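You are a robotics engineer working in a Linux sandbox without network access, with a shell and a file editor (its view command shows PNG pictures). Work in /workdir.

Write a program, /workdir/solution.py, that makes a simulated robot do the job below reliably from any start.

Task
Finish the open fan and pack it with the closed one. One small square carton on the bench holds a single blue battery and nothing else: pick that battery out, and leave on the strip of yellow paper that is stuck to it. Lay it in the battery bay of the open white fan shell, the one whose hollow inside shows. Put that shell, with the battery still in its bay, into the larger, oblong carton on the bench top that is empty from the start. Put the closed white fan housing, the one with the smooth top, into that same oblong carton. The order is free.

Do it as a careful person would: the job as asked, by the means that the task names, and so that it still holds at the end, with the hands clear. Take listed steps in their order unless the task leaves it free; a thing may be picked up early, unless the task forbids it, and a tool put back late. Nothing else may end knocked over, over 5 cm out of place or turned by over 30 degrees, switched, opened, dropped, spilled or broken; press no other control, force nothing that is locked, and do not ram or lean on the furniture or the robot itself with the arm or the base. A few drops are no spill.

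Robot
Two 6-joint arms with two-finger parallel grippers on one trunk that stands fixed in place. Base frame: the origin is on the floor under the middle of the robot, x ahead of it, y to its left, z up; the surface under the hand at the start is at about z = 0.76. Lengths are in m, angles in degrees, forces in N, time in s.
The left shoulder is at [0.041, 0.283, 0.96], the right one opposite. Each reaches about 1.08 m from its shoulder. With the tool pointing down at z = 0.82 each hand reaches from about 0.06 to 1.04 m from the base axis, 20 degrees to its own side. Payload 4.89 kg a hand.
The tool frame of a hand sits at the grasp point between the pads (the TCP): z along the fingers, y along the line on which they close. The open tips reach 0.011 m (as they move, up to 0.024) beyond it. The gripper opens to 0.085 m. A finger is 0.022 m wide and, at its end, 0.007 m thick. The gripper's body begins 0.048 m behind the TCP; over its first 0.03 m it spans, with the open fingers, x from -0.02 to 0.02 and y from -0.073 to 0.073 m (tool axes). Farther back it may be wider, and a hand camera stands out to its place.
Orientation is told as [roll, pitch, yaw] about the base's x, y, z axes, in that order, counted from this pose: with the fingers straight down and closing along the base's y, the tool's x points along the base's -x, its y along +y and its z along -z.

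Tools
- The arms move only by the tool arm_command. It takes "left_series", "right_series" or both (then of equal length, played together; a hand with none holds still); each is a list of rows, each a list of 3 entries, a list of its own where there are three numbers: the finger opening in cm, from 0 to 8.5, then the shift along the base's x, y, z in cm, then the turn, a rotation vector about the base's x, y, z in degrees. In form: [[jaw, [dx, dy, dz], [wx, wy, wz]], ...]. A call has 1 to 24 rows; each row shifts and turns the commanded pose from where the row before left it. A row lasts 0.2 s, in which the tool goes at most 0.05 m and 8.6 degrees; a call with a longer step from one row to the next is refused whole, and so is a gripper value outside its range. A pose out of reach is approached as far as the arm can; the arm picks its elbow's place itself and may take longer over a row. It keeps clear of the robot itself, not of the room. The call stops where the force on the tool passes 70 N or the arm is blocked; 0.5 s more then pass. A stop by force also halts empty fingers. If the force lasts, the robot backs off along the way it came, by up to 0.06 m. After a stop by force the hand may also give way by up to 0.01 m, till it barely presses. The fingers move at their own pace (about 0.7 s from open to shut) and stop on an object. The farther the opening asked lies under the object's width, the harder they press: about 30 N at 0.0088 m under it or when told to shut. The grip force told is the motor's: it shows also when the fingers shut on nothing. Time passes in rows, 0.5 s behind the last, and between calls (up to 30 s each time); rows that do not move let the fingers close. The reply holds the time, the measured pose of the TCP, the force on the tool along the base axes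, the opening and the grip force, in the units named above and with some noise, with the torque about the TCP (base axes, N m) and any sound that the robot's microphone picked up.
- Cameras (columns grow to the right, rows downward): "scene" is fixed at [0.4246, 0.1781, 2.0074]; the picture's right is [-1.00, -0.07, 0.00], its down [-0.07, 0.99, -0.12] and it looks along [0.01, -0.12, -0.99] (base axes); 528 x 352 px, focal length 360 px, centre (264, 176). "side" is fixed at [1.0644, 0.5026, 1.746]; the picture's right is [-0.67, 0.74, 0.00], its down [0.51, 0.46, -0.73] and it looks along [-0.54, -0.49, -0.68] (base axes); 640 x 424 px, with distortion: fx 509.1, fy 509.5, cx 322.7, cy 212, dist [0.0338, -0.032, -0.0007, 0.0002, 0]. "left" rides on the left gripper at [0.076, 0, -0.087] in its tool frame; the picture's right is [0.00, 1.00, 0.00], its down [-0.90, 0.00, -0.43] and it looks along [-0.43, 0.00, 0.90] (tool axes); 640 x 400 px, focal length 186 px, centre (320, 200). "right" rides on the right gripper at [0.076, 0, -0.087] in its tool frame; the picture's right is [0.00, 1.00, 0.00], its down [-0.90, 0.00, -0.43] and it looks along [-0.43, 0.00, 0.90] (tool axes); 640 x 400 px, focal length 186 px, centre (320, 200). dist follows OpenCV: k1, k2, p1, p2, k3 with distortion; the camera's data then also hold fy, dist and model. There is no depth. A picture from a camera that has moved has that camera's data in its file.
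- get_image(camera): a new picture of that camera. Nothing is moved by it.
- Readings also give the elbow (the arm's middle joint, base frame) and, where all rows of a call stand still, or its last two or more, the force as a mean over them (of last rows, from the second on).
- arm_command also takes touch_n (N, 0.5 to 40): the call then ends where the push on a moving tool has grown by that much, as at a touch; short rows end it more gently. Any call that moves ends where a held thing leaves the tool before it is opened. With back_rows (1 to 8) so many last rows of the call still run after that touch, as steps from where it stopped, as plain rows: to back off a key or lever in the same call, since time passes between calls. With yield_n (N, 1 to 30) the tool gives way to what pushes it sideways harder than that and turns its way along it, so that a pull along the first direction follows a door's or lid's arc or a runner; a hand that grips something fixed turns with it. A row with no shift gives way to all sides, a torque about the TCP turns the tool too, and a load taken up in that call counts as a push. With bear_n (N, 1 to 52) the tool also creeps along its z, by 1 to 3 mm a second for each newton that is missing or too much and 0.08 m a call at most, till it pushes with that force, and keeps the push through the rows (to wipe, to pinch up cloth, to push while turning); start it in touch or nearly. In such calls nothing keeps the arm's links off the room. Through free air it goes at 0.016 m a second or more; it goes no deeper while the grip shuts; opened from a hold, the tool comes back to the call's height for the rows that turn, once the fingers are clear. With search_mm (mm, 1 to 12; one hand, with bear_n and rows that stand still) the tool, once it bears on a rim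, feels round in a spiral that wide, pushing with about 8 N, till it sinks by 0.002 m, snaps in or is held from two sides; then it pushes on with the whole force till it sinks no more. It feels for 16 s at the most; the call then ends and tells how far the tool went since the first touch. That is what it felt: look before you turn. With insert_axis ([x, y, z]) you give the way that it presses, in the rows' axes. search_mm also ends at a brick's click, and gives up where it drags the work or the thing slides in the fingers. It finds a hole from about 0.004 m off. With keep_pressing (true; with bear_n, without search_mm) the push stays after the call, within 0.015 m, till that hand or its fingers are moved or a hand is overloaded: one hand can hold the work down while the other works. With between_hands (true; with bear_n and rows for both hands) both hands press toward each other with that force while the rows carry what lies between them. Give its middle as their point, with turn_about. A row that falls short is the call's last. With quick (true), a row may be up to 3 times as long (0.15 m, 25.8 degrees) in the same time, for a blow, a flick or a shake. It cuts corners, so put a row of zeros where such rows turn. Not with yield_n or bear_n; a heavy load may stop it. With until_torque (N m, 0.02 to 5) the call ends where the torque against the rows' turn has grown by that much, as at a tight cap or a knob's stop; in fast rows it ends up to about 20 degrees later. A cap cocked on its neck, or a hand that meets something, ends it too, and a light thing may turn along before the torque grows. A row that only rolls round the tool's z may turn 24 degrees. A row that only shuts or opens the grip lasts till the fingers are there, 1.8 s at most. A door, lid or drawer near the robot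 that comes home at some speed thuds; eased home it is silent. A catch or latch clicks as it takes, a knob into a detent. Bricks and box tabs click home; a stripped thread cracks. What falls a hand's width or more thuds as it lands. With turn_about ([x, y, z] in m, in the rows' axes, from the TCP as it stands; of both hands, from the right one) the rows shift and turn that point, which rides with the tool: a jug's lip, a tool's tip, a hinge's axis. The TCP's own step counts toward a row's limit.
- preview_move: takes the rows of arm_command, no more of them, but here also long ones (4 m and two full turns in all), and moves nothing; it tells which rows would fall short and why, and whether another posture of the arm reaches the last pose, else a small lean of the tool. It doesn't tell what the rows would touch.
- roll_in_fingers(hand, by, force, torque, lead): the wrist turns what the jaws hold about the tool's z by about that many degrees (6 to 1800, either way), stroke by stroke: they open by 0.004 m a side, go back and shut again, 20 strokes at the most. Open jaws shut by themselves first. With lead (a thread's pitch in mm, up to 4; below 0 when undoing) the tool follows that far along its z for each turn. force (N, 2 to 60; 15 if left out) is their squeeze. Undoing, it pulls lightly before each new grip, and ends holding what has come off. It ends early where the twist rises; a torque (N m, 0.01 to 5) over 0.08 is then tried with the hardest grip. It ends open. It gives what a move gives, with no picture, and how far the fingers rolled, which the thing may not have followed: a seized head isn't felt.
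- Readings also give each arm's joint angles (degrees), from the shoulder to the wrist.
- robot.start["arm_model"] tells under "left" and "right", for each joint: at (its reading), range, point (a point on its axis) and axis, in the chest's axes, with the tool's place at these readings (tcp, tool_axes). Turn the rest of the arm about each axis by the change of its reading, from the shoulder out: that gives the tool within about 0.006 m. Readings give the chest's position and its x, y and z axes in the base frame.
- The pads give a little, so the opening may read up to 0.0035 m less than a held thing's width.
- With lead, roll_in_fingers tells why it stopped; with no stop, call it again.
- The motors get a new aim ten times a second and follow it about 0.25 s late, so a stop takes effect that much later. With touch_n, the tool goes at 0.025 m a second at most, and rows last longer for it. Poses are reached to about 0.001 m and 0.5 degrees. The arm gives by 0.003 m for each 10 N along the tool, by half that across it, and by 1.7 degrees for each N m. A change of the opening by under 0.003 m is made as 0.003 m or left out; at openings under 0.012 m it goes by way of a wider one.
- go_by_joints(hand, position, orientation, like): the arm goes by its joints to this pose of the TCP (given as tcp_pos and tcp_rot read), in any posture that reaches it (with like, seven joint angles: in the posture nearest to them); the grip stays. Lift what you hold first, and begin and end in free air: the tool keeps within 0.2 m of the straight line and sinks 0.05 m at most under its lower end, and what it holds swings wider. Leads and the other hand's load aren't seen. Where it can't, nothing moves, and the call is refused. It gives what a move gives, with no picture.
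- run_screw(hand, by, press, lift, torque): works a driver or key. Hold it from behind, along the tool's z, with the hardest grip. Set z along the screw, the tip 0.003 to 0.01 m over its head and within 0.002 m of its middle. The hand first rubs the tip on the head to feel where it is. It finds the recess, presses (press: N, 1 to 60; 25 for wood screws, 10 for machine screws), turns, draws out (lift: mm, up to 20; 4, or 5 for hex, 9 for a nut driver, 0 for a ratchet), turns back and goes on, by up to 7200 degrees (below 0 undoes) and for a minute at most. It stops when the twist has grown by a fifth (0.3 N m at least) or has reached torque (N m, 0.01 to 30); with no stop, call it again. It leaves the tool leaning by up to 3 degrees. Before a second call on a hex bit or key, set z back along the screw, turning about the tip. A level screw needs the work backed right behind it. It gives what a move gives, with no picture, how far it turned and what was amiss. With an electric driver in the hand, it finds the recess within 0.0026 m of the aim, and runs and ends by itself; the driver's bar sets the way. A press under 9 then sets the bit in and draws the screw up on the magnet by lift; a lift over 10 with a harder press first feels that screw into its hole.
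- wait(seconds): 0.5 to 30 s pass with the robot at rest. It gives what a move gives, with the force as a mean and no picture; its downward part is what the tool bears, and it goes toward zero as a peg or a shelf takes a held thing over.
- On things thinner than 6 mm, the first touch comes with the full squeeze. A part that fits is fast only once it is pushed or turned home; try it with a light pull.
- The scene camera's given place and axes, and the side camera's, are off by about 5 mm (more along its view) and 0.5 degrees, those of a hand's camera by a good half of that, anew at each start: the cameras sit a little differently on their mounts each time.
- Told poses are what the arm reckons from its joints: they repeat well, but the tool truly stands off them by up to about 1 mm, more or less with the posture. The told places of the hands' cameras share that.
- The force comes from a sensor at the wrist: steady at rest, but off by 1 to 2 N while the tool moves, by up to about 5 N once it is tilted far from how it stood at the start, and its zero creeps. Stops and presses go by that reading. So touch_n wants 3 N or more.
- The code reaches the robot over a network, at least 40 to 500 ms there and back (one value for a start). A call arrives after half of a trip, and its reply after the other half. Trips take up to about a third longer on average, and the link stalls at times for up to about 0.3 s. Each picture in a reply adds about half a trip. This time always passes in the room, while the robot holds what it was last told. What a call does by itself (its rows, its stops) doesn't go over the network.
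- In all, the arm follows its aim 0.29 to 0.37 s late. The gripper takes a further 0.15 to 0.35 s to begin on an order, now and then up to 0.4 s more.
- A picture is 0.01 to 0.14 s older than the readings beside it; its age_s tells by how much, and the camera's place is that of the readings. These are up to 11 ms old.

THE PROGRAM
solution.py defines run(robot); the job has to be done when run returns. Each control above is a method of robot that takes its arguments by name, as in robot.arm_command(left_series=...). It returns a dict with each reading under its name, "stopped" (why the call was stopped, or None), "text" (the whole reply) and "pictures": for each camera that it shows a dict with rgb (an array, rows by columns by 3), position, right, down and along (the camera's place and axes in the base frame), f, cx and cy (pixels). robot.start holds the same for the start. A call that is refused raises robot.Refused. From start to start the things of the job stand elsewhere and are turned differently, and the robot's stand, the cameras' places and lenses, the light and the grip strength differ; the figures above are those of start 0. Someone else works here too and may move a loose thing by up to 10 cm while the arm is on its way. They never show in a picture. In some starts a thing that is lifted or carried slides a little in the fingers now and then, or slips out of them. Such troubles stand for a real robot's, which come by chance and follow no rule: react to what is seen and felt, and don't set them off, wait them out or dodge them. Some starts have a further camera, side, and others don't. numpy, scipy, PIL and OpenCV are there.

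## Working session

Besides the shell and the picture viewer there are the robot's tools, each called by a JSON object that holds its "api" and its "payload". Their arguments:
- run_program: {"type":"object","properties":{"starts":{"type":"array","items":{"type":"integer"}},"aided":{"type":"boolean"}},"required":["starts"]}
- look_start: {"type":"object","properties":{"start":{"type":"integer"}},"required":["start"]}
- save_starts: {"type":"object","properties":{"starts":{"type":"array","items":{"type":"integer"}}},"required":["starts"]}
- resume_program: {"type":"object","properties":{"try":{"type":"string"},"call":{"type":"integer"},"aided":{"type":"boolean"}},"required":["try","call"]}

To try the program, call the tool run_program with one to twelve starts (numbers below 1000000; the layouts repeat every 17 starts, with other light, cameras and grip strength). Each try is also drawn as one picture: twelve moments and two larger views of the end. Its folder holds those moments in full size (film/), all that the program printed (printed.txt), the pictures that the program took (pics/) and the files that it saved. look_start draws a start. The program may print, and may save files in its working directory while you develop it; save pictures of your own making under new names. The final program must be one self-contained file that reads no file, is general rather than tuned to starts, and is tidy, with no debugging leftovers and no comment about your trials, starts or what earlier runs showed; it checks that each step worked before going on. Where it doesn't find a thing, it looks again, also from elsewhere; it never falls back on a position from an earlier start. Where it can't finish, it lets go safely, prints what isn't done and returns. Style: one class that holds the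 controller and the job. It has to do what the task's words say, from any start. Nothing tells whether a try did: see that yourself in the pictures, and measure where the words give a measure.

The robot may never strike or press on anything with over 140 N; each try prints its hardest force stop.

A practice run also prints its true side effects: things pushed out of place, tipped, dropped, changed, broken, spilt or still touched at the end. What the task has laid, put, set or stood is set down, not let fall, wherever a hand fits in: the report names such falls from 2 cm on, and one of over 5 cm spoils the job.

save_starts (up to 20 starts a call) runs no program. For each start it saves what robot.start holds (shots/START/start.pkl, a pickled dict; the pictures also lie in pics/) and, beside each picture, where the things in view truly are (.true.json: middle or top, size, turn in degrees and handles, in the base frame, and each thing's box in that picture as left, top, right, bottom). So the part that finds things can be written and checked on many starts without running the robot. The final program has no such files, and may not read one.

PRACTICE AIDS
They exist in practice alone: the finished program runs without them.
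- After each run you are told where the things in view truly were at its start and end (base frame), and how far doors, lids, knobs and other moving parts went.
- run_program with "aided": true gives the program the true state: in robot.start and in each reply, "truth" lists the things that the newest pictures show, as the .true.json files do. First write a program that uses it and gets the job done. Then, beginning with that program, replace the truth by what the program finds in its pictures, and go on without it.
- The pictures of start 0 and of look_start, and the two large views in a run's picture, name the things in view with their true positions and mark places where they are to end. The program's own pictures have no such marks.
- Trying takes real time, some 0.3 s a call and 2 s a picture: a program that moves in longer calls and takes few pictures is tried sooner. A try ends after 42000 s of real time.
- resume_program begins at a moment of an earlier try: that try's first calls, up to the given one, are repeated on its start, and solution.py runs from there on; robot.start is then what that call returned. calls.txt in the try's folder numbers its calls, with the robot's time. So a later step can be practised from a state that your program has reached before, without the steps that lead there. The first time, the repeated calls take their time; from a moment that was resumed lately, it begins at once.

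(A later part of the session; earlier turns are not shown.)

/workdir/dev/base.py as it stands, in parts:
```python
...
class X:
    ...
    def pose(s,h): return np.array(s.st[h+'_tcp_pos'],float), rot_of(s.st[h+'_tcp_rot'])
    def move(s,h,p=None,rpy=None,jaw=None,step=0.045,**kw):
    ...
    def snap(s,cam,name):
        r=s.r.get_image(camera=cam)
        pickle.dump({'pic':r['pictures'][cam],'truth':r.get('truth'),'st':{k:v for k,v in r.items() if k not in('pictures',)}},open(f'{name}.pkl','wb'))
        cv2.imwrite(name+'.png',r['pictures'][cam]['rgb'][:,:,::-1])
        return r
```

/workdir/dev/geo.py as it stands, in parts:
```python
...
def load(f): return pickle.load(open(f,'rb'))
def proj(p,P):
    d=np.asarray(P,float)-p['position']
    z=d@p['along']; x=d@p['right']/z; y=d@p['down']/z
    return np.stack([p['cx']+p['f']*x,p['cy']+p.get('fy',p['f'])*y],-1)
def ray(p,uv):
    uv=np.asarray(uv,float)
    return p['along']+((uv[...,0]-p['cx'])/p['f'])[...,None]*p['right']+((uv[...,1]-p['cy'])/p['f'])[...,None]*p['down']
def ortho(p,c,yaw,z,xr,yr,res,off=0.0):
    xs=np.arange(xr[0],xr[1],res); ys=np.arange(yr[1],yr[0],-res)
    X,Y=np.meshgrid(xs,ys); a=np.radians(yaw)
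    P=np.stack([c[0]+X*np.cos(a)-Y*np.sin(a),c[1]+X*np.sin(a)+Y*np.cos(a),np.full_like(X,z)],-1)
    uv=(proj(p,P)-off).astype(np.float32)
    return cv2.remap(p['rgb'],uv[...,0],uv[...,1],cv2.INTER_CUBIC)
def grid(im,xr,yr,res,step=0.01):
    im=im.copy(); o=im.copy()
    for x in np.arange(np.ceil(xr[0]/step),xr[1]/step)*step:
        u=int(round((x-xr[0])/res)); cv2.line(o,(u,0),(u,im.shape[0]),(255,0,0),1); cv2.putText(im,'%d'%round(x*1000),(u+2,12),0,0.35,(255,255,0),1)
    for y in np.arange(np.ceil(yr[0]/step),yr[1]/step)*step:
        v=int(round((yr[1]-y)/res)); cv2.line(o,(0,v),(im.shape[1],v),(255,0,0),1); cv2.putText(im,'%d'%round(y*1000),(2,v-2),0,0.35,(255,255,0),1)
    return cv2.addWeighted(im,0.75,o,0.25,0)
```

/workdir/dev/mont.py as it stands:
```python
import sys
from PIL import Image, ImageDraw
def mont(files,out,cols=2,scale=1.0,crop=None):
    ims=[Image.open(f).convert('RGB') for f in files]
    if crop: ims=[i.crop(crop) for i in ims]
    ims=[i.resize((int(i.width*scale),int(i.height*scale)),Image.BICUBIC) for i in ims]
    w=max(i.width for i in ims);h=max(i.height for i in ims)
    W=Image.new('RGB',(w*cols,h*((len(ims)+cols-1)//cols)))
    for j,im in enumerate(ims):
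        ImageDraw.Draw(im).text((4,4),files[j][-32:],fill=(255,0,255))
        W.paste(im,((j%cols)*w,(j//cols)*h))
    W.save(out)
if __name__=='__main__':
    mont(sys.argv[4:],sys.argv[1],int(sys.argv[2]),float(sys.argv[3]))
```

View /workdir/dev/t1.png

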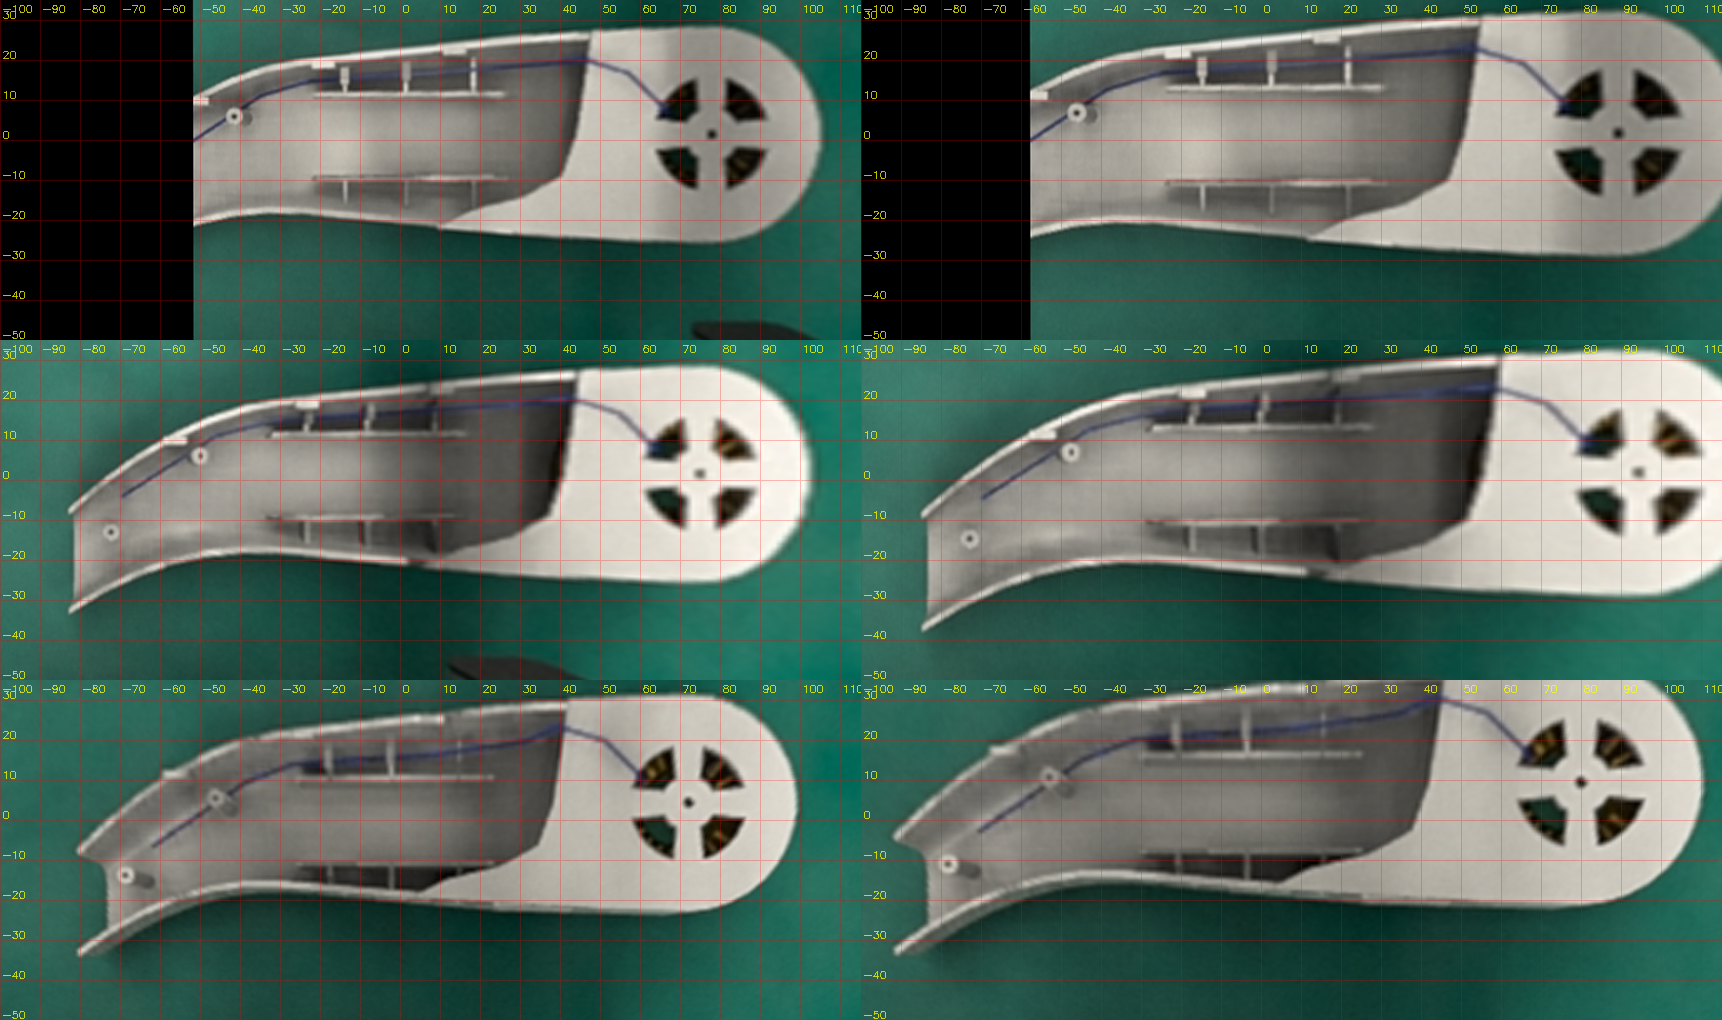

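```bash
cd /workdir; cat > dev/ba.py <<'E'
import sys; sys.path.insert(0,'/workdir/dev')
from geo import *
from scipy.optimize import least_squares
from scipy.spatial.transform import Rotation as Rot
import itertools
def corr(p,c):
    A=np.stack([p['right'],p['down'],p['along']],1)
    U,_,V=np.linalg.svd(A); A=U@V
    B=A@Rot.from_rotvec(c[3:6]).as_matrix()
    q=dict(p); q['position']=p['position']+A@c[:3]; q['right'],q['down'],q['along']=B.T
    if len(c)>6: q['f']=p['f']*(1+c[6])
    q['cx']=p['cx']-0.5;q['cy']=p['cy']-0.5
    return q
def matches(ps,z=0.77):
    sift=cv2.SIFT_create(contrastThreshold=0.01); F=[]
    for p in ps:
        c=p['position']; res=0.0006; xr=(-0.22,0.22);yr=xr
        o=ortho(p,c[:2],0,z,xr,yr,res); g=cv2.cvtColor(o,cv2.COLOR_RGB2GRAY)
        m=cv2.erode((o.max(2)>45).astype(np.uint8),np.ones((5,5),np.uint8)); 
        k,d=sift.detectAndCompute(g,m)
        xy=np.array([[c[0]+xr[0]+a.pt[0]*res,c[1]+yr[1]-a.pt[1]*res,z] for a in k])
        F.append((xy,proj(p,xy),d))
    out=[]
    bf=cv2.BFMatcher()
    for i,j in itertools.combinations(range(len(ps)),2):
        M=[a for a,b in bf.knnMatch(F[i][2],F[j][2],k=2) if a.distance<0.7*b.distance and np.linalg.norm(F[i][0][a.queryIdx]-F[j][0][a.trainIdx])<0.03]
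        if M: out.append((i,j,F[i][1][[a.queryIdx for a in M]],F[j][1][[a.trainIdx for a in M]]))
    return out
def calib(ps,usef=False):
    M=matches(ps)
    def res(c):
        q=[corr(p,c) for p in ps]; r=[]
        for i,j,a,b in M:
            ra,rb=ray(q[i],a),ray(q[j],b); n=np.cross(ra,rb); t=q[j]['position']-q[i]['position']
            na=np.cross(t,ra); nb=np.cross(t,rb)
            e=n@t; r.append(186*e/np.sqrt((na**2).sum(1)+(nb**2).sum(1)))
        return np.concatenate(r+[c[:3]/0.01,c[3:6]/0.02])
    s=least_squares(res,np.zeros(7 if usef else 6),loss='cauchy',f_scale=0.4,x_scale=0.003)
    J=s.jac; sd=np.sqrt(np.diag(np.linalg.inv(J.T@J)))*0.4
    print('n',len(s.fun),'med',np.median(abs(s.fun)),'c',np.round(s.x[:3]*1000,2),np.round(np.degrees(s.x[3:6]),2),s.x[6:],'sd',np.round(sd[:3]*1000,2),np.round(np.degrees(sd[3:6]),2))
    return s.x
if __name__=='__main__':
    import glob
    fs=sorted(glob.glob(sys.argv[1]+'/a_*.pkl')); ps=[load(f)['pic'] for f in fs]
    calib(ps,True); c=calib(ps); np.save(sys.argv[1]+'/cal.npy',c)
E
python3 dev/ba.py runs/002_start0
python3 - <<'E'
import sys; sys.path.insert(0,'/workdir/dev')
from ba import *
R='/workdir/runs/002_start0/'; c=np.load(R+'cal.npy')
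xr=(-0.1,0.115);yr=(-0.045,0.035);res=0.00025
rows=[]
for n in ['a_sh_lo','a_sh_lo2','a_sh_y90']:
    p=corr(load(R+n+'.pkl')['pic'],c); print(p['position'])
    rows.append(np.hstack([grid(ortho(p,(0.42,-0.01),0,z,xr,yr,res),xr,yr,res) for z in (0.783,0.769)]))
cv2.imwrite('/workdir/dev/t1.png',np.vstack(rows)[:,:,::-1])
E
```

```text
n 534 med 0.49372771043804375 c [-1.03 -3.16 -6.15] [ 0.12 -0.12  0.16] [-0.00438309] sd [0.18 0.29 0.52] [0.07 0.06 0.05]
n 534 med 0.5003803823583141 c [-1.03 -3.14 -6.54] [ 0.15 -0.11  0.15] [] sd [0.18 0.28 0.37] [0.06 0.06 0.05]
[ 0.40738021 -0.01163354  0.901587  ]
[ 0.34613249 -0.01176981  0.90011948]
[ 0.42961834 -0.05194845  0.91055508]
```

View /workdir/dev/t1.png

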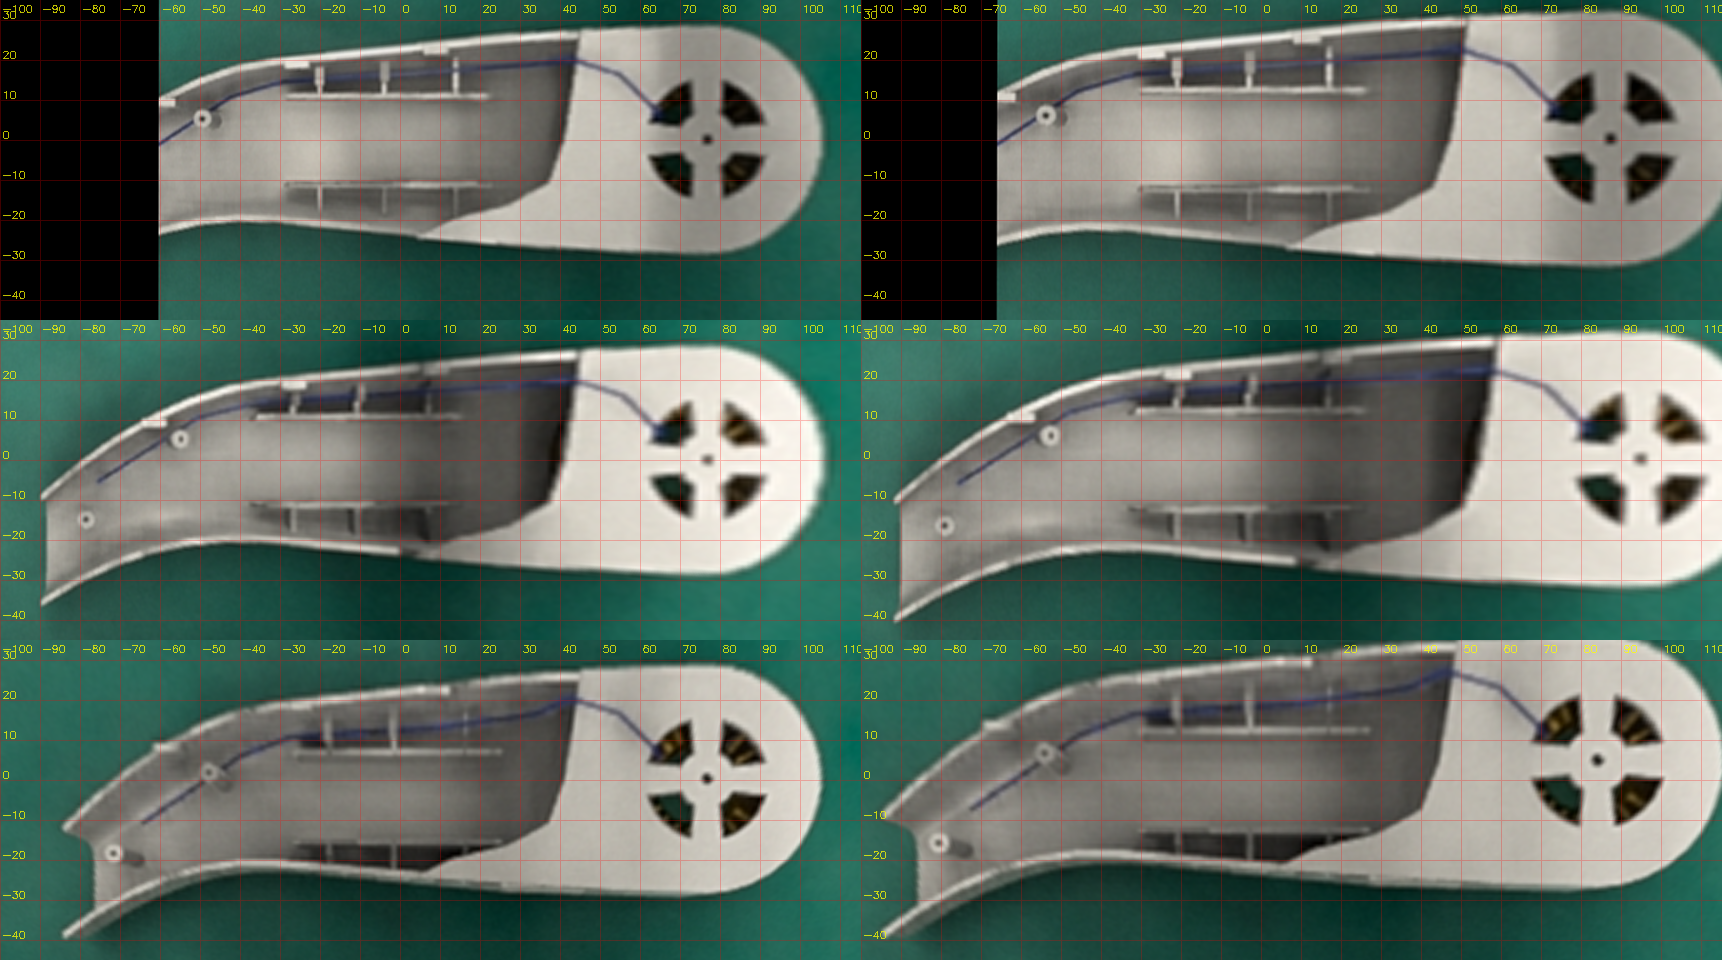

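```bash
cd /workdir; cat dev/base.py > solution.py; cat >> solution.py <<'E'
def tip(w): return 0.011+np.sqrt(0.0575**2-(w/2-0.0055)**2)-0.044
def T(x,n):
    for t in x.st['truth']:
        if t['name']==n: return t
def show(x,*ns):
    r=x.r.get_image(camera='right')
    for t in r['truth']:
        if t['name'] in ns: print('   T',t['name'],t.get('centre',t.get('top')),t.get('yaw'),t.get('tilt'),t.get('foot_top_z'))
def hold(x,h,jaw,n=5):
    x.jaw[h]=jaw
    x.st=x.r.arm_command(**{h+'_series':[[jaw,[0,0,0],[0,0,0]]]*n})
    print('jaw',jaw,x.st[h+'_gripper_width'],x.st[h+'_grasp_force'],x.st[h+'_force'],x.st[h+'_ft_torque'],x.st[h+'_tcp_pos'],x.st['stopped'],x.st['text'].split('\n')[-1])
B='taped coiled-lead battery';S='fan shell';H='closed fan housing';C='torn carton'
def run(robot):
    x=X(robot)
    x.move('right',[0.5,-0.15,0.95],[0,0,90])
    x.move('left',[0.5,0.04,0.95],[0,0,-90])
    x.move('left',[0.5,0.0,0.90],[0,-40,-90])
    for j in (8.5,6,3):
        hold(x,'right',j); x.snap('left',f'g_{j}'); pickle.dump(x.st,open(f'gs_{j}.pkl','wb'))
    x.move('left',[0.5,0.2,1.05],[0,0,0])
    x.move('left',[0.25,0.7,1.1],[0,0,0]); print(x.st['left_joint angles']); x.snap('left','park')
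    x.move('right',[0.401,-0.24,0.9],[0,0,0],jaw=2.8)
    x.move('right',[0.401,-0.24,0.774-0.005+tip(0.018)],[0,0,0],touch_n=5); x.snap('right','b0')
    hold(x,'right',1.2); x.snap('right','b1')
    x.move('right',[0.401,-0.24,0.89],[0,0,0]); x.snap('right','b2'); x.snap('side','b2s'); show(x,B)
    x.move('right',[0.418,-0.01,0.89],[0,0,0]); x.snap('right','b3'); show(x,B)
    x.move('right',[0.418,-0.01,0.82],[0,0,0]); x.snap('right','b4')
    x.move('right',[0.418,-0.01,0.785],[0,0,0],touch_n=3); x.snap('right','b5'); show(x,B,S)
    hold(x,'right',2.2); show(x,B,S)
    x.move('right',[0.418,-0.01,0.85],[0,0,0]); x.snap('right','b6'); show(x,B,S)
    hold(x,'right',6.4)
    x.move('right',[0.43,-0.01,0.767+tip(0.05)],[0,0,0],touch_n=5); x.snap('right','s0')
    hold(x,'right',4.3); x.snap('right','s1'); show(x,B,S)
    x.move('right',[0.43,-0.01,0.89],[0,0,0]); x.snap('right','s2'); show(x,B,S)
    a=np.radians(24); ex=np.array([np.cos(a),np.sin(a)]); ey=np.array([-np.sin(a),np.cos(a)]); c=np.array([0.368,0.321])
    p=c+0.028*ey+0.003*ex
    x.move('right',[*p,0.89],[0,0,24]); x.snap('right','s3'); show(x,B,S); print(x.st['right_joint angles'])
    x.move('right',[*p,0.785],[0,0,24],touch_n=3); x.snap('right','s4'); show(x,B,S,C)
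    hold(x,'right',5.6); show(x,B,S,C)
    x.move('right',[*p,0.92],[0,0,24]); x.snap('right','s5'); show(x,B,S,C)
    a=np.radians(-73); ex=np.array([np.cos(a),np.sin(a)]); ey=np.array([-np.sin(a),np.cos(a)]); h=np.array([0.867,-0.276])+0.006*ey+0.003*ex
    x.move('right',[0.6,0.0,0.92],[0,0,0],jaw=7)
    x.move('right',[*h,0.85],[0,0,-73])
    x.move('right',[*h,0.765+tip(0.05)],[0,0,-73],touch_n=5); x.snap('right','h0')
    hold(x,'right',4.3); x.snap('right','h1'); show(x,H)
    x.move('right',[*h,0.89],[0,0,-73]); x.snap('right','h2'); show(x,H)
    hold(x,'right',4.3); print(x.st['text'])
    a=np.radians(24); ex=np.array([np.cos(a),np.sin(a)]); ey=np.array([-np.sin(a),np.cos(a)])
    p=c-0.032*ey+0.003*ex
    x.move('right',[*p,0.89],[0,0,24]); x.snap('right','h3'); show(x,H)
    x.move('right',[*p,0.785],[0,0,24],touch_n=3); x.snap('right','h4'); show(x,B,S,H,C)
    hold(x,'right',5.5); show(x,H)
    x.move('right',[*p,0.92],[0,0,24]); x.snap('right','h5'); show(x,B,S,H,C)
E
```

```text
(no output)
```

{"api": "run_program", "payload": {"starts": [0], "aided": true}}

```text
start 0: the program ran to its end; ended at 96 s after 76 calls; force stops 0; side effects: none; picture: runs/003_start0/film.png
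truly, at the start (base frame, m): taped coiled-lead battery middle [0.401, -0.24, 0.774], turned 0.0 degrees; battery bay top [0.42, -0.01, 0.762], turned 0.0 degrees; fan shell middle [0.427, -0.016, 0.773], turned 0.0 degrees; torn carton middle [0.368, 0.321, 0.797], turned 114.0 degrees; closed fan housing middle [0.867, -0.276, 0.771], turned -73.0 degrees; battery lead middle [0.589, -0.269, 0.763]; battery lead middle [0.584, -0.537, 0.762]; fan wheel middle [0.497, -0.01, 0.772], turned to 0.0 degrees (shut 0.0, open 360.0); battery middle [0.491, -0.543, 0.769], turned -5.0 degrees; release sheet middle [0.44, -0.503, 0.76], its own corners [[0.392, -0.4, 0.76], [0.351, -0.575, 0.761], [0.488, -0.606, 0.762], [0.528, -0.431, 0.76]], 100% lying open; battery middle [0.494, -0.572, 0.769], turned 6.0 degrees
truly, at the end (base frame, m): taped coiled-lead battery middle [0.419, -0.025, 0.772], turned 3.0 degrees; battery bay top [0.421, -0.023, 0.762], turned 3.0 degrees; fan shell middle [0.429, -0.028, 0.773], turned 3.0 degrees; torn carton middle [0.368, 0.321, 0.797], turned 114.0 degrees; closed fan housing middle [0.814, -0.194, 0.771], turned -69.0 degrees; backing paper middle [0.418, -0.018, 0.768], turned 3.0 degrees; parts bin middle [0.539, 0.58, 0.793], turned -90.0 degrees; fan wheel middle [0.498, -0.019, 0.772], turned to 0.4 degrees (shut 0.0, open 360.0)
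truly, parts that move: fan wheel turns from 0 (shut) to 360 (open) degrees: 0 at the start, -0.1 to 0.4 on the way, 0.4 at the end
2768, 0.8848] [0.3, 0.1, -73.2] [0.0, 0.0, -1.5] 0.0433 0.0 None [] 78.1
   T closed fan housing [0.814, -0.194, 0.771] -69.0 0 [0.758, 0.783]
jaw 4.3 0.0433 0.1 [-0.5, -0.1, -1.2] [0.01, -0.08, 0.0] [0.8741, -0.2769, 0.8849] None chest axes: [[1.0, 0.0, 0.0], [0.0, 1.0, 0.0], [0.0, 0.0, 1.0]]
time_s: 80.2
left_tcp_pos: [0.2503, 0.6996, 1.0994]
left_tcp_rot: [0.1, -0.1, 0.0]
left_force: [0.0, -0.1, -0.5]
left_mean force: [-0.06, 0.1, -0.52]
left_ft_torque: [0.01, -0.01, -0.02]
left_gripper_width: 0.0851
left_grasp_force: 0.1
left_joint angles: [-79.1, -25.4, 0.0, 115.8, 90.5, 89.9, -79.1]
left_elbow: [0.0331, 0.2401, 1.3441]
right_tcp_pos: [0.8741, -0.2769, 0.8849]
right_tcp_rot: [0.3, 0.1, -73.2]
right_force: [-0.5, -0.1, -1.2]
right_mean force: [-0.46, -0.04, -1.33]
right_ft_torque: [0.01, -0.08, 0.0]
right_gripper_width: 0.0433
right_grasp_force: 0.1
right_joint angles: [0.6, 51.9, 0.0, 52.2, 104.4, 89.9, 73.8]
right_elbow: [0.3941, -0.41, 1.2219]
right joints allow a turn about the tool's z of: [100.0, -240.0]
chest position: [-0.0, 0.0, 0.96]
chest axes: [[1.0, 0.0, 0.0], [0.0, 1.0, 0.0], [0.0, 0.0, 1.0]]
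move right [0.3838 0.293  0.89  ] [0, 0, 24] -> [0.3852, 0.292, 0.8896] [0.3, 0.1, 24.0] [0.1, -0.2, -0.3] 0.0433 0.1 None [] 85.1
   T closed fan housing [0.814, -0.194, 0.771] -69.0 0 [0.758, 0.783]
move right [0.3838 0.293  0.785 ] [0, 0, 24] -> [0.3842, 0.2928, 0.7865] [-0.4, -0.1, 24.0] [-0.4, 0.3, -0.5] 0.0433 0.0 stopped in row 3 (right hand): the force on the tool changed by as much as was asked; the commanded pose now lies on the row's line, as far along as the tool got [] 90.7
   T taped coiled-lead battery [0.419, -0.025, 0.772] 3.0 60 [0.76, 0.785]
   T fan shell [0.429, -0.028, 0.773] 3.0 0 [0.76, 0.786]
   T torn carton [0.368, 0.321, 0.797] 114.0 0 [0.76, 0.835]
   T closed fan housing [0.814, -0.194, 0.771] -69.0 0 [0.758, 0.783]
jaw 5.5 0.0551 0.0 [-0.4, 0.0, -0.3] [0.0, -0.05, 0.01] [0.3831, 0.2937, 0.7864] None chest axes: [[1.0, 0.0, 0.0], [0.0, 1.0, 0.0], [0.0, 0.0, 1.0]]
   T closed fan housing [0.814, -0.194, 0.771] -69.0 0 [0.758, 0.783]
move right [0.3838 0.293  0.92  ] [0, 0, 24] -> [0.3839, 0.2927, 0.9194] [0.0, -0.2, 24.0] [0.0, 0.1, -0.8] 0.0551 0.2 None [] 95.5
   T taped coiled-lead battery [0.419, -0.025, 0.772] 3.0 60 [0.76, 0.785]
   T fan shell [0.429, -0.028, 0.773] 3.0 0 [0.76, 0.786]
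   T torn carton [0.368, 0.321, 0.797] 114.0 0 [0.76, 0.835]
   T closed fan housing [0.814, -0.194, 0.771] -69.0 0 [0.758, 0.783]
```

```bash
cd /workdir; head -72 runs/003_start0/printed.txt | cut -c1-210 | sed 's/chest axes.*//; s/taped coiled-lead//'; python3 - <<'E'
import sys; sys.path.insert(0,'/workdir/dev')
from mont import mont
R='/workdir/runs/003_start0/'
mont([R+f'{n}.png' for n in ['b0','b1','b2','b4','b5','b6','s0','s1','s2']],'/workdir/dev/t1.png',3,1.6,(160,60,480,340))
E
```

```text
move right [ 0.5  -0.15  0.95] [0, 0, 90] -> [0.5001, -0.1499, 0.9498] [0.2, 0.1, 90.0] [-0.6, -0.5, 0.1] 0.0851 0.1 None [] 3.1
move left [0.5  0.04 0.95] [0, 0, -90] -> [0.5002, 0.0393, 0.9495] [0.0, -0.1, -90.1] [0.1, 0.3, 0.1] 0.0851 0.1 None [] 6.2
move left [0.5 0.  0.9] [0, -40, -90] -> [0.4999, 0.0007, 0.901] [-0.1, -39.9, -90.1] [0.7, -0.2, -0.8] 0.0851 0.1 None [] 7.9
jaw 8.5 0.0851 0.0 [-0.2, 0.4, -0.2] [-0.05, -0.03, 0.01] [0.5004, -0.1502, 0.9501] None 
jaw 6 0.0604 0.1 [-0.6, 0.0, -0.3] [0.02, -0.09, 0.01] [0.5002, -0.1492, 0.9501] None 
jaw 3 0.0304 0.1 [-0.6, 0.1, -0.2] [-0.01, -0.08, 0.0] [0.5001, -0.1501, 0.9499] None 
move left [0.5  0.2  1.05] [0, 0, 0] -> [0.5, 0.1999, 1.0508] [0.3, -0.1, 0.1] [0.3, -0.2, -0.2] 0.0851 0.1 None [] 18.0
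move left [0.25 0.7  1.1 ] [0, 0, 0] -> [0.2501, 0.6993, 1.0997] [-0.1, -0.2, 0.0] [-0.2, -0.1, 0.2] 0.0851 0.1 None [] 21.3
[-79.3, -25.3, 0.0, 115.7, 90.3, 89.7, -79.3]
move right [ 0.401 -0.24   0.9  ] [0, 0, 0] -> [0.4009, -0.2397, 0.9005] [0.1, -0.2, 0.2] [0.2, -0.2, 0.1] 0.0274 0.0 None [] 24.6
move right [ 0.401  -0.24    0.7934] [0, 0, 0] -> [0.4007, -0.2395, 0.7936] [-0.1, 0.0, 0.2] [-0.6, 0.0, -0.3] 0.0274 0.0 None [] 29.6
jaw 1.2 0.0179 17.5 [-0.6, 0.1, -0.7] [0.0, -0.1, 0.02] [0.4009, -0.2394, 0.7937] None 
move right [ 0.401 -0.24   0.89 ] [0, 0, 0] -> [0.4004, -0.2407, 0.89] [0.0, 0.3, -0.3] [0.0, -0.5, -1.1] 0.0179 17.0 None [] 33.5
   T  battery [0.401, -0.241, 0.87] 0.0 0 [0.86, 0.88]
move right [ 0.418 -0.01   0.89 ] [0, 0, 0] -> [0.418, -0.0095, 0.8898] [-0.1, -0.1, 0.2] [-0.5, -0.1, -0.8] 0.0179 17.0 None [] 36.0
   T  battery [0.419, -0.01, 0.87] 0.0 0 [0.86, 0.88]
move right [ 0.418 -0.01   0.82 ] [0, 0, 0] -> [0.418, -0.0102, 0.8209] [0.0, -0.2, 0.2] [-0.2, -0.2, -0.7] 0.0179 17.8 None [] 37.4
move right [ 0.418 -0.01   0.785] [0, 0, 0] -> [0.4183, -0.0101, 0.7989] [-0.1, -0.1, -0.3] [0.5, -0.1, -0.2] 0.0179 17.0 stopped in row 1 (right hand): the force on the tool changed by as much as was asked; th
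   T  battery [0.419, -0.01, 0.779] 0.0 0 [0.769, 0.789]
   T fan shell [0.427, -0.016, 0.773] 0.0 0 [0.76, 0.786]
jaw 2.2 0.022 0.0 [-0.2, 0.2, -0.6] [-0.02, -0.03, 0.02] [0.4182, -0.0101, 0.7989] None 
   T  battery [0.419, -0.01, 0.779] 0.0 0 [0.77, 0.789]
   T fan shell [0.427, -0.016, 0.773] 0.0 0 [0.76, 0.786]
move right [ 0.418 -0.01   0.85 ] [0, 0, 0] -> [0.4177, -0.0102, 0.8496] [0.0, 0.2, 0.2] [-0.3, 0.5, -1.0] 0.022 0.2 None [] 43.4
   T  battery [0.418, -0.01, 0.83] 0.0 1 [0.82, 0.84]
   T fan shell [0.427, -0.015, 0.823] 0.0 0 [0.81, 0.837]
jaw 6.4 0.0638 0.1 [-0.4, 0.4, -0.4] [-0.06, -0.06, 0.01] [0.4178, -0.0101, 0.8499] None 
move right [ 0.43   -0.01    0.7881] [0, 0, 0] -> [0.4277, -0.01, 0.802] [-0.2, -0.1, 0.1] [-0.4, 0.6, 1.7] 0.0638 0.5 stopped in row 2 (right hand): the force on the tool changed by as much as was asked; the c
jaw 4.3 0.0429 0.1 [-0.3, 0.1, -0.2] [-0.01, -0.04, 0.0] [0.4275, -0.0101, 0.8018] None 
   T  battery [0.419, -0.025, 0.772] 3.0 60 [0.76, 0.785]
   T fan shell [0.429, -0.028, 0.773] 3.0 0 [0.76, 0.786]
move right [ 0.43 -0.01  0.89] [0, 0, 0] -> [0.4308, -0.0101, 0.8908] [0.1, -0.1, 0.1] [-0.6, -0.1, -1.2] 0.0429 0.0 None [] 52.8
   T  battery [0.419, -0.025, 0.772] 3.0 60 [0.76, 0.785]
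   T fan shell [0.429, -0.028, 0.773] 3.0 0 [0.76, 0.786]
move right [0.3594 0.3478 0.89  ] [0, 0, 24] -> [0.3581, 0.3478, 0.8891] [0.1, 0.2, 23.7] [-0.4, 0.2, -0.5] 0.0429 0.1 None [] 55.7
   T  battery [0.419, -0.025, 0.772] 3.0 60 [0.76, 0.785]
   T fan shell [0.429, -0.028, 0.773] 3.0 0 [0.76, 0.786]
[59.4, 51.5, 0.0, 52.2, 103.6, 89.8, 35.7]
move right [0.3594 0.3478 0.785 ] [0, 0, 24] -> [0.3604, 0.3483, 0.7864] [0.0, -0.2, 24.2] [0.0, 0.1, 0.3] 0.0433 0.0 stopped in row 3 (right hand): the force on the tool changed by as much as was asked; the co
   T  battery [0.419, -0.025, 0.772] 3.0 60 [0.76, 0.785]
   T fan shell [0.429, -0.028, 0.773] 3.0 0 [0.76, 0.786]
   T torn carton [0.368, 0.321, 0.797] 114.0 0 [0.76, 0.835]
jaw 5.6 0.0559 0.0 [-0.1, -0.1, -0.1] [0.01, -0.01, 0.01] [0.3604, 0.3482, 0.7864] None 
   T  battery [0.419, -0.025, 0.772] 3.0 60 [0.76, 0.785]
   T fan shell [0.429, -0.028, 0.773] 3.0 0 [0.76, 0.786]
   T torn carton [0.368, 0.321, 0.797] 114.0 0 [0.76, 0.835]
move right [0.3594 0.3478 0.92  ] [0, 0, 24] -> [0.3593, 0.3475, 0.9201] [0.0, 0.0, 24.2] [0.0, 0.1, 0.3] 0.0559 0.0 None [] 65.2
   T  battery [0.419, -0.025, 0.772] 3.0 60 [0.76, 0.785]
   T fan shell [0.429, -0.028, 0.773] 3.0 0 [0.76, 0.786]
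   T torn carton [0.368, 0.321, 0.797] 114.0 0 [0.76, 0.835]
move right [0.6  0.   0.92] [0, 0, 0] -> [0.6004, -0.001, 0.9194] [-0.1, 0.2, 0.1] [-0.4, 0.1, -0.5] 0.0699 0.1 None [] 68.5
move right [ 0.8736 -0.2771  0.85  ] [0, 0, -73] -> [0.8736, -0.2763, 0.8508] [-0.2, 0.3, -73.5] [-0.4, 0.0, 0.1] 0.0699 0.0 None [] 71.2
move right [ 0.8736 -0.2771  0.7861] [0, 0, -73] -> [0.8732, -0.2768, 0.7989] [0.2, -0.4, -72.8] [-0.1, -0.3, 0.7] 0.0699 0.4 stopped in row 2 (right hand): the force on the tool changed by as much as was asked
jaw 4.3 0.0445 4.2 [-5.1, -1.0, 9.6] [-0.06, 0.31, 0.06] [0.8727, -0.277, 0.8039] None 
   T closed fan housing [0.814, -0.194, 0.771] -69.0 0 [0.758, 0.783]
move right [ 0.8736 -0.2771  0.89  ] [0, 0, -73] -> [0.8741, -0.2768, 0.8848] [0.3, 0.1, -73.2] [0.0, 0.0, -1.5] 0.0433 0.0 None [] 78.1
   T closed fan housing [0.814, -0.194, 0.771] -69.0 0 [0.758, 0.783]
jaw 4.3 0.0433 0.1 [-0.5, -0.1, -1.2] [0.01, -0.08, 0.0] [0.8741, -0.2769, 0.8849] None 
time_s: 80.2
left_tcp_pos: [0.2503, 0.6996, 1.0994]
left_tcp_rot: [0.1, -0.1, 0.0]
left_force: [0.0, -0.1, -0.5]
left_mean force: [-0.06, 0.1, -0.52]
left_ft_torque: [0.01, -0.01, -0.02]
left_gripper_width: 0.0851
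left_grasp_force: 0.1
left_joint angles: [-79.1, -25.4, 0.0, 115.8, 90.5, 89.9, -79.1]
left_elbow: [0.0331, 0.2401, 1.3441]
right_tcp_pos: [0.8741, -0.2769, 0.8849]
right_tcp_rot: [0.3, 0.1, -73.2]
right_force: [-0.5, -0.1, -1.2]
right_mean force: [-0.46, -0.04, -1.33]
```

View /workdir/dev/t1.png

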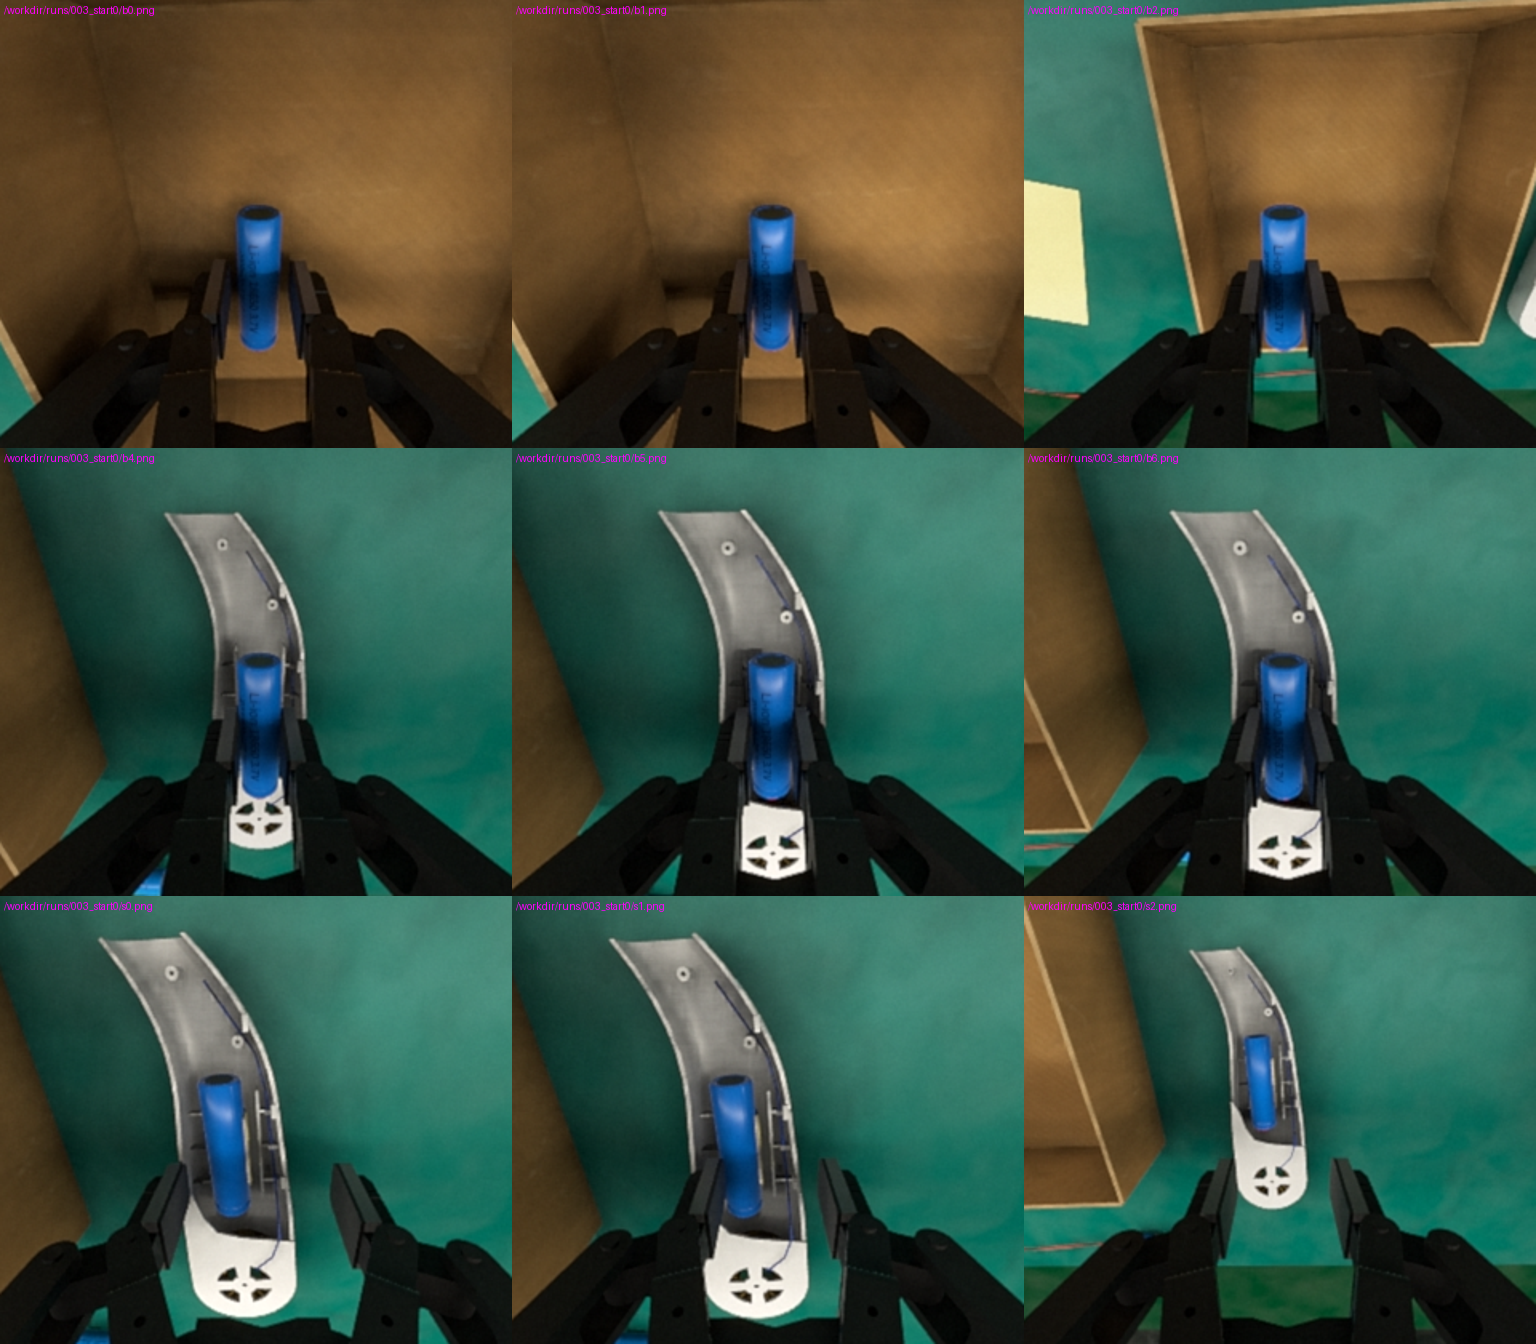

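```bash
cd /workdir; python3 - <<'E'
import sys; sys.path.insert(0,'/workdir/dev')
from ba import *
R='/workdir/runs/003_start0/'
xr=(-0.085,0.085);yr=(-0.035,0.12);res=0.0003
ims=[]
for j in (8.5,6,3):
    p=load(R+f'g_{j}.pkl')['pic']; st=load(R+f'gs_{j}.pkl'); t=np.array(st['right_tcp_pos']); print(p['position'],p['along'],t)
    X,Z=np.meshgrid(np.arange(xr[0],xr[1],res),np.arange(yr[1],yr[0],-res))
    P=np.stack([t[0]+X,np.full_like(X,t[1]+0.011),t[2]+Z],-1)
    uv=(proj(p,P)-0.5).astype(np.float32); o=cv2.remap(p['rgb'],uv[...,0],uv[...,1],cv2.INTER_CUBIC)
    o=(255*(o/255.)**0.5).astype(np.uint8)
    ims.append(grid(o,xr,yr,res))
cv2.imwrite('/workdir/dev/t1.png',np.hstack(ims)[:,:,::-1])
E
```

```text
[0.4994 0.115  0.9185] [-0.0045 -0.9095 -0.4157] [ 0.5004 -0.1502  0.9501]
[0.4994 0.115  0.9184] [-0.0045 -0.9095 -0.4157] [ 0.5002 -0.1492  0.9501]
[0.4994 0.115  0.9184] [-0.0045 -0.9095 -0.4157] [ 0.5001 -0.1501  0.9499]
```

View /workdir/dev/t1.png

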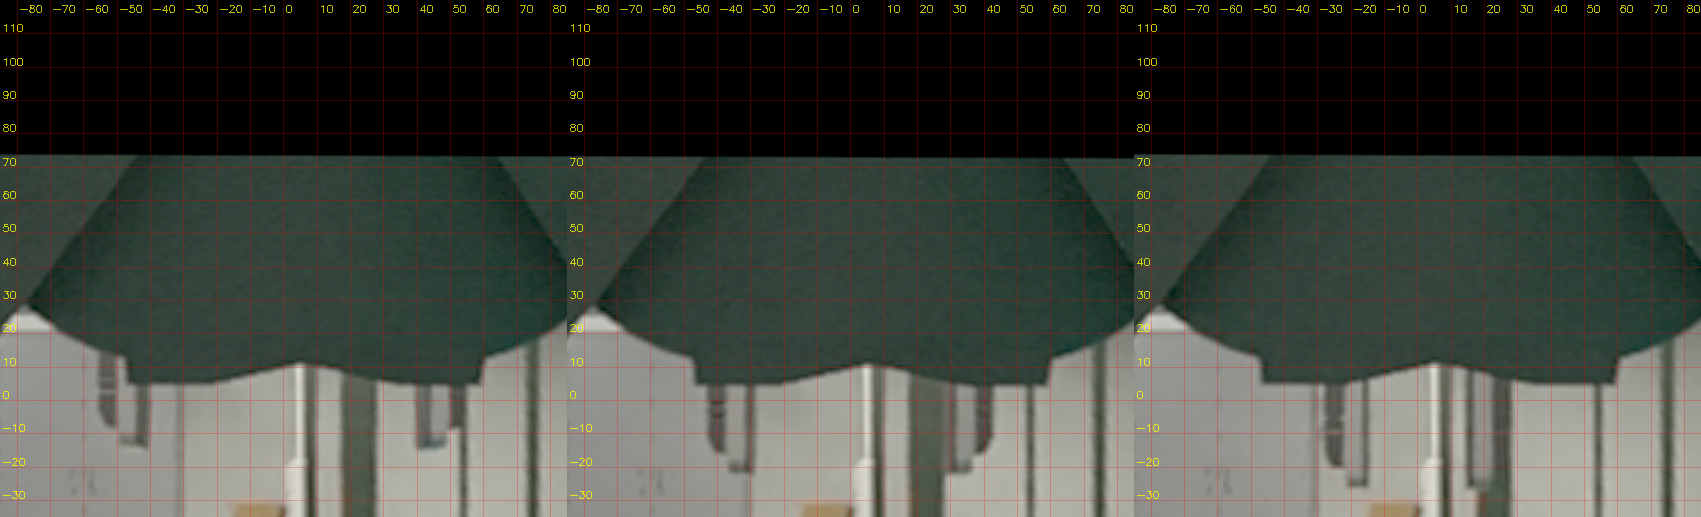

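```bash
cd /workdir; cat dev/base.py > solution.py; cat >> solution.py <<'E'
def tip(w): return 0.011+np.sqrt(0.0575**2-(w/2-0.0055)**2)-0.044
def show(x,*ns):
    r=x.r.get_image(camera='right'); o=None
    for t in r['truth']:
        if t['name'] in ns: print('   T',t['name'][-14:],t.get('centre',t.get('top')),t.get('yaw'),t.get('tilt'),t.get('foot_top_z')); o=t
    return o
def hold(x,h,jaw,n=5):
    x.jaw[h]=jaw
    x.st=x.r.arm_command(**{h+'_series':[[jaw,[0,0,0],[0,0,0]]]*n})
    print('jaw',jaw,x.st[h+'_gripper_width'],x.st[h+'_grasp_force'],x.st[h+'_mean force'],x.st[h+'_ft_torque'],x.st[h+'_tcp_pos'],x.st['stopped'])
B='taped coiled-lead battery';S='fan shell';H='closed fan housing';C='torn carton'
def run(robot):
    x=X(robot)
    x.move('right',[0.5,-0.15,0.95],[0,0,90])
    x.move('right',[0.5,-0.05,0.95],[0,-70,90])
    x.move('left',[0.5,0.1,1.12],[0,0,90])
    x.move('left',[0.5,0.06,1.03],[0,30,90])
    for j in (8.5,6,3,1.8):
        hold(x,'right',j); x.snap('left',f'g_{j}'); pickle.dump(x.st,open(f'gs_{j}.pkl','wb'))
    x.move('left',[0.5,0.2,1.1],[0,0,0])
    x.move('left',[0.25,0.7,1.1],[0,0,0])
    x.move('right',[0.45,-0.2,0.98],[0,0,0])
    x.move('right',[0.401,-0.24,0.9],[0,0,0],jaw=2.8)
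    x.move('right',[0.401,-0.24,0.774-0.005+tip(0.018)],[0,0,0],touch_n=5)
    hold(x,'right',1.0)
    x.move('right',[0.401,-0.24,0.89],[0,0,0])
    x.move('right',[0.418,-0.01,0.89],[0,0,0])
    x.move('right',[0.418,-0.01,0.82],[0,0,0])
    x.move('right',[0.418,-0.01,0.785],[0,0,0],touch_n=3); show(x,B,S)
    x.move('right',x.pose('right')[0]+[0,0,0.003])
    hold(x,'right',2.3); show(x,B,S)
    x.move('right',[0.418,-0.01,0.85],[0,0,0]); x.snap('right','b6'); show(x,B,S)
    hold(x,'right',6.4)
    x.move('right',[0.43,-0.01,0.767+tip(0.05)],[0,0,0],touch_n=5); x.snap('right','s0')
    hold(x,'right',4.3); x.snap('right','s1'); show(x,B,S)
    x.move('right',[0.43,-0.01,0.89],[0,0,0]); x.snap('right','s2'); show(x,B,S);hold(x,'right',4.3)
    a=np.radians(24); ex=np.array([np.cos(a),np.sin(a)]); ey=np.array([-np.sin(a),np.cos(a)]); c=np.array([0.368,0.321])
    p=c+0.031*ey+0.003*ex
    x.move('right',[*p,0.89],[0,0,24]); x.snap('right','s3'); show(x,B,S); print(x.st['right_joint angles'])
    x.move('right',[*p,0.785],[0,0,24],touch_n=3); x.snap('right','s4'); show(x,B,S,C)
    hold(x,'right',5.6); show(x,B,S,C)
    x.move('right',[*p,0.92],[0,0,24]); x.snap('right','s5'); show(x,B,S,C)
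    x.move('right',[0.6,0.0,0.92],[0,0,0],jaw=7)
    for k in range(2):
        t=show(x,H); yw=t['yaw']
        a=np.radians(yw); ex=np.array([np.cos(a),np.sin(a)]); ey=np.array([-np.sin(a),np.cos(a)]); h=np.array(t['centre'][:2])+0.006*ey+0.003*ex
        x.move('right',[*h,0.85],[0,0,yw]); x.snap('right',f'hh{k}')
    x.move('right',[*h,0.765+tip(0.05)],[0,0,yw],touch_n=5); x.snap('right','h0')
    hold(x,'right',4.3); x.snap('right','h1'); show(x,H)
    x.move('right',[*h,0.89],[0,0,yw]); x.snap('right','h2'); show(x,H)
    hold(x,'right',4.3)
    a=np.radians(24); ex=np.array([np.cos(a),np.sin(a)]); ey=np.array([-np.sin(a),np.cos(a)])
    p=c-0.037*ey+0.003*ex
    x.move('right',[*p,0.89],[0,0,24]); x.snap('right','h3'); show(x,H)
    x.move('right',[*p,0.785],[0,0,24],touch_n=3); x.snap('right','h4'); show(x,B,S,H,C)
    hold(x,'right',5.5); show(x,H)
    x.move('right',[*p,0.92],[0,0,24]); x.snap('right','h5'); show(x,B,S,H,C)
E
sed -i "s/print('move',h,np.round(p,4),rpy,'->',s.st\[h+'_tcp_pos'\].*/print('mv',h[0],s.st[h+'_tcp_pos'],s.st[h+'_tcp_rot'][2],s.st[h+'_gripper_width'],s.st[h+'_grasp_force'],(s.st['stopped'] or '')[:70])/" solution.py dev/base.py
```

```text
(no output)
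```

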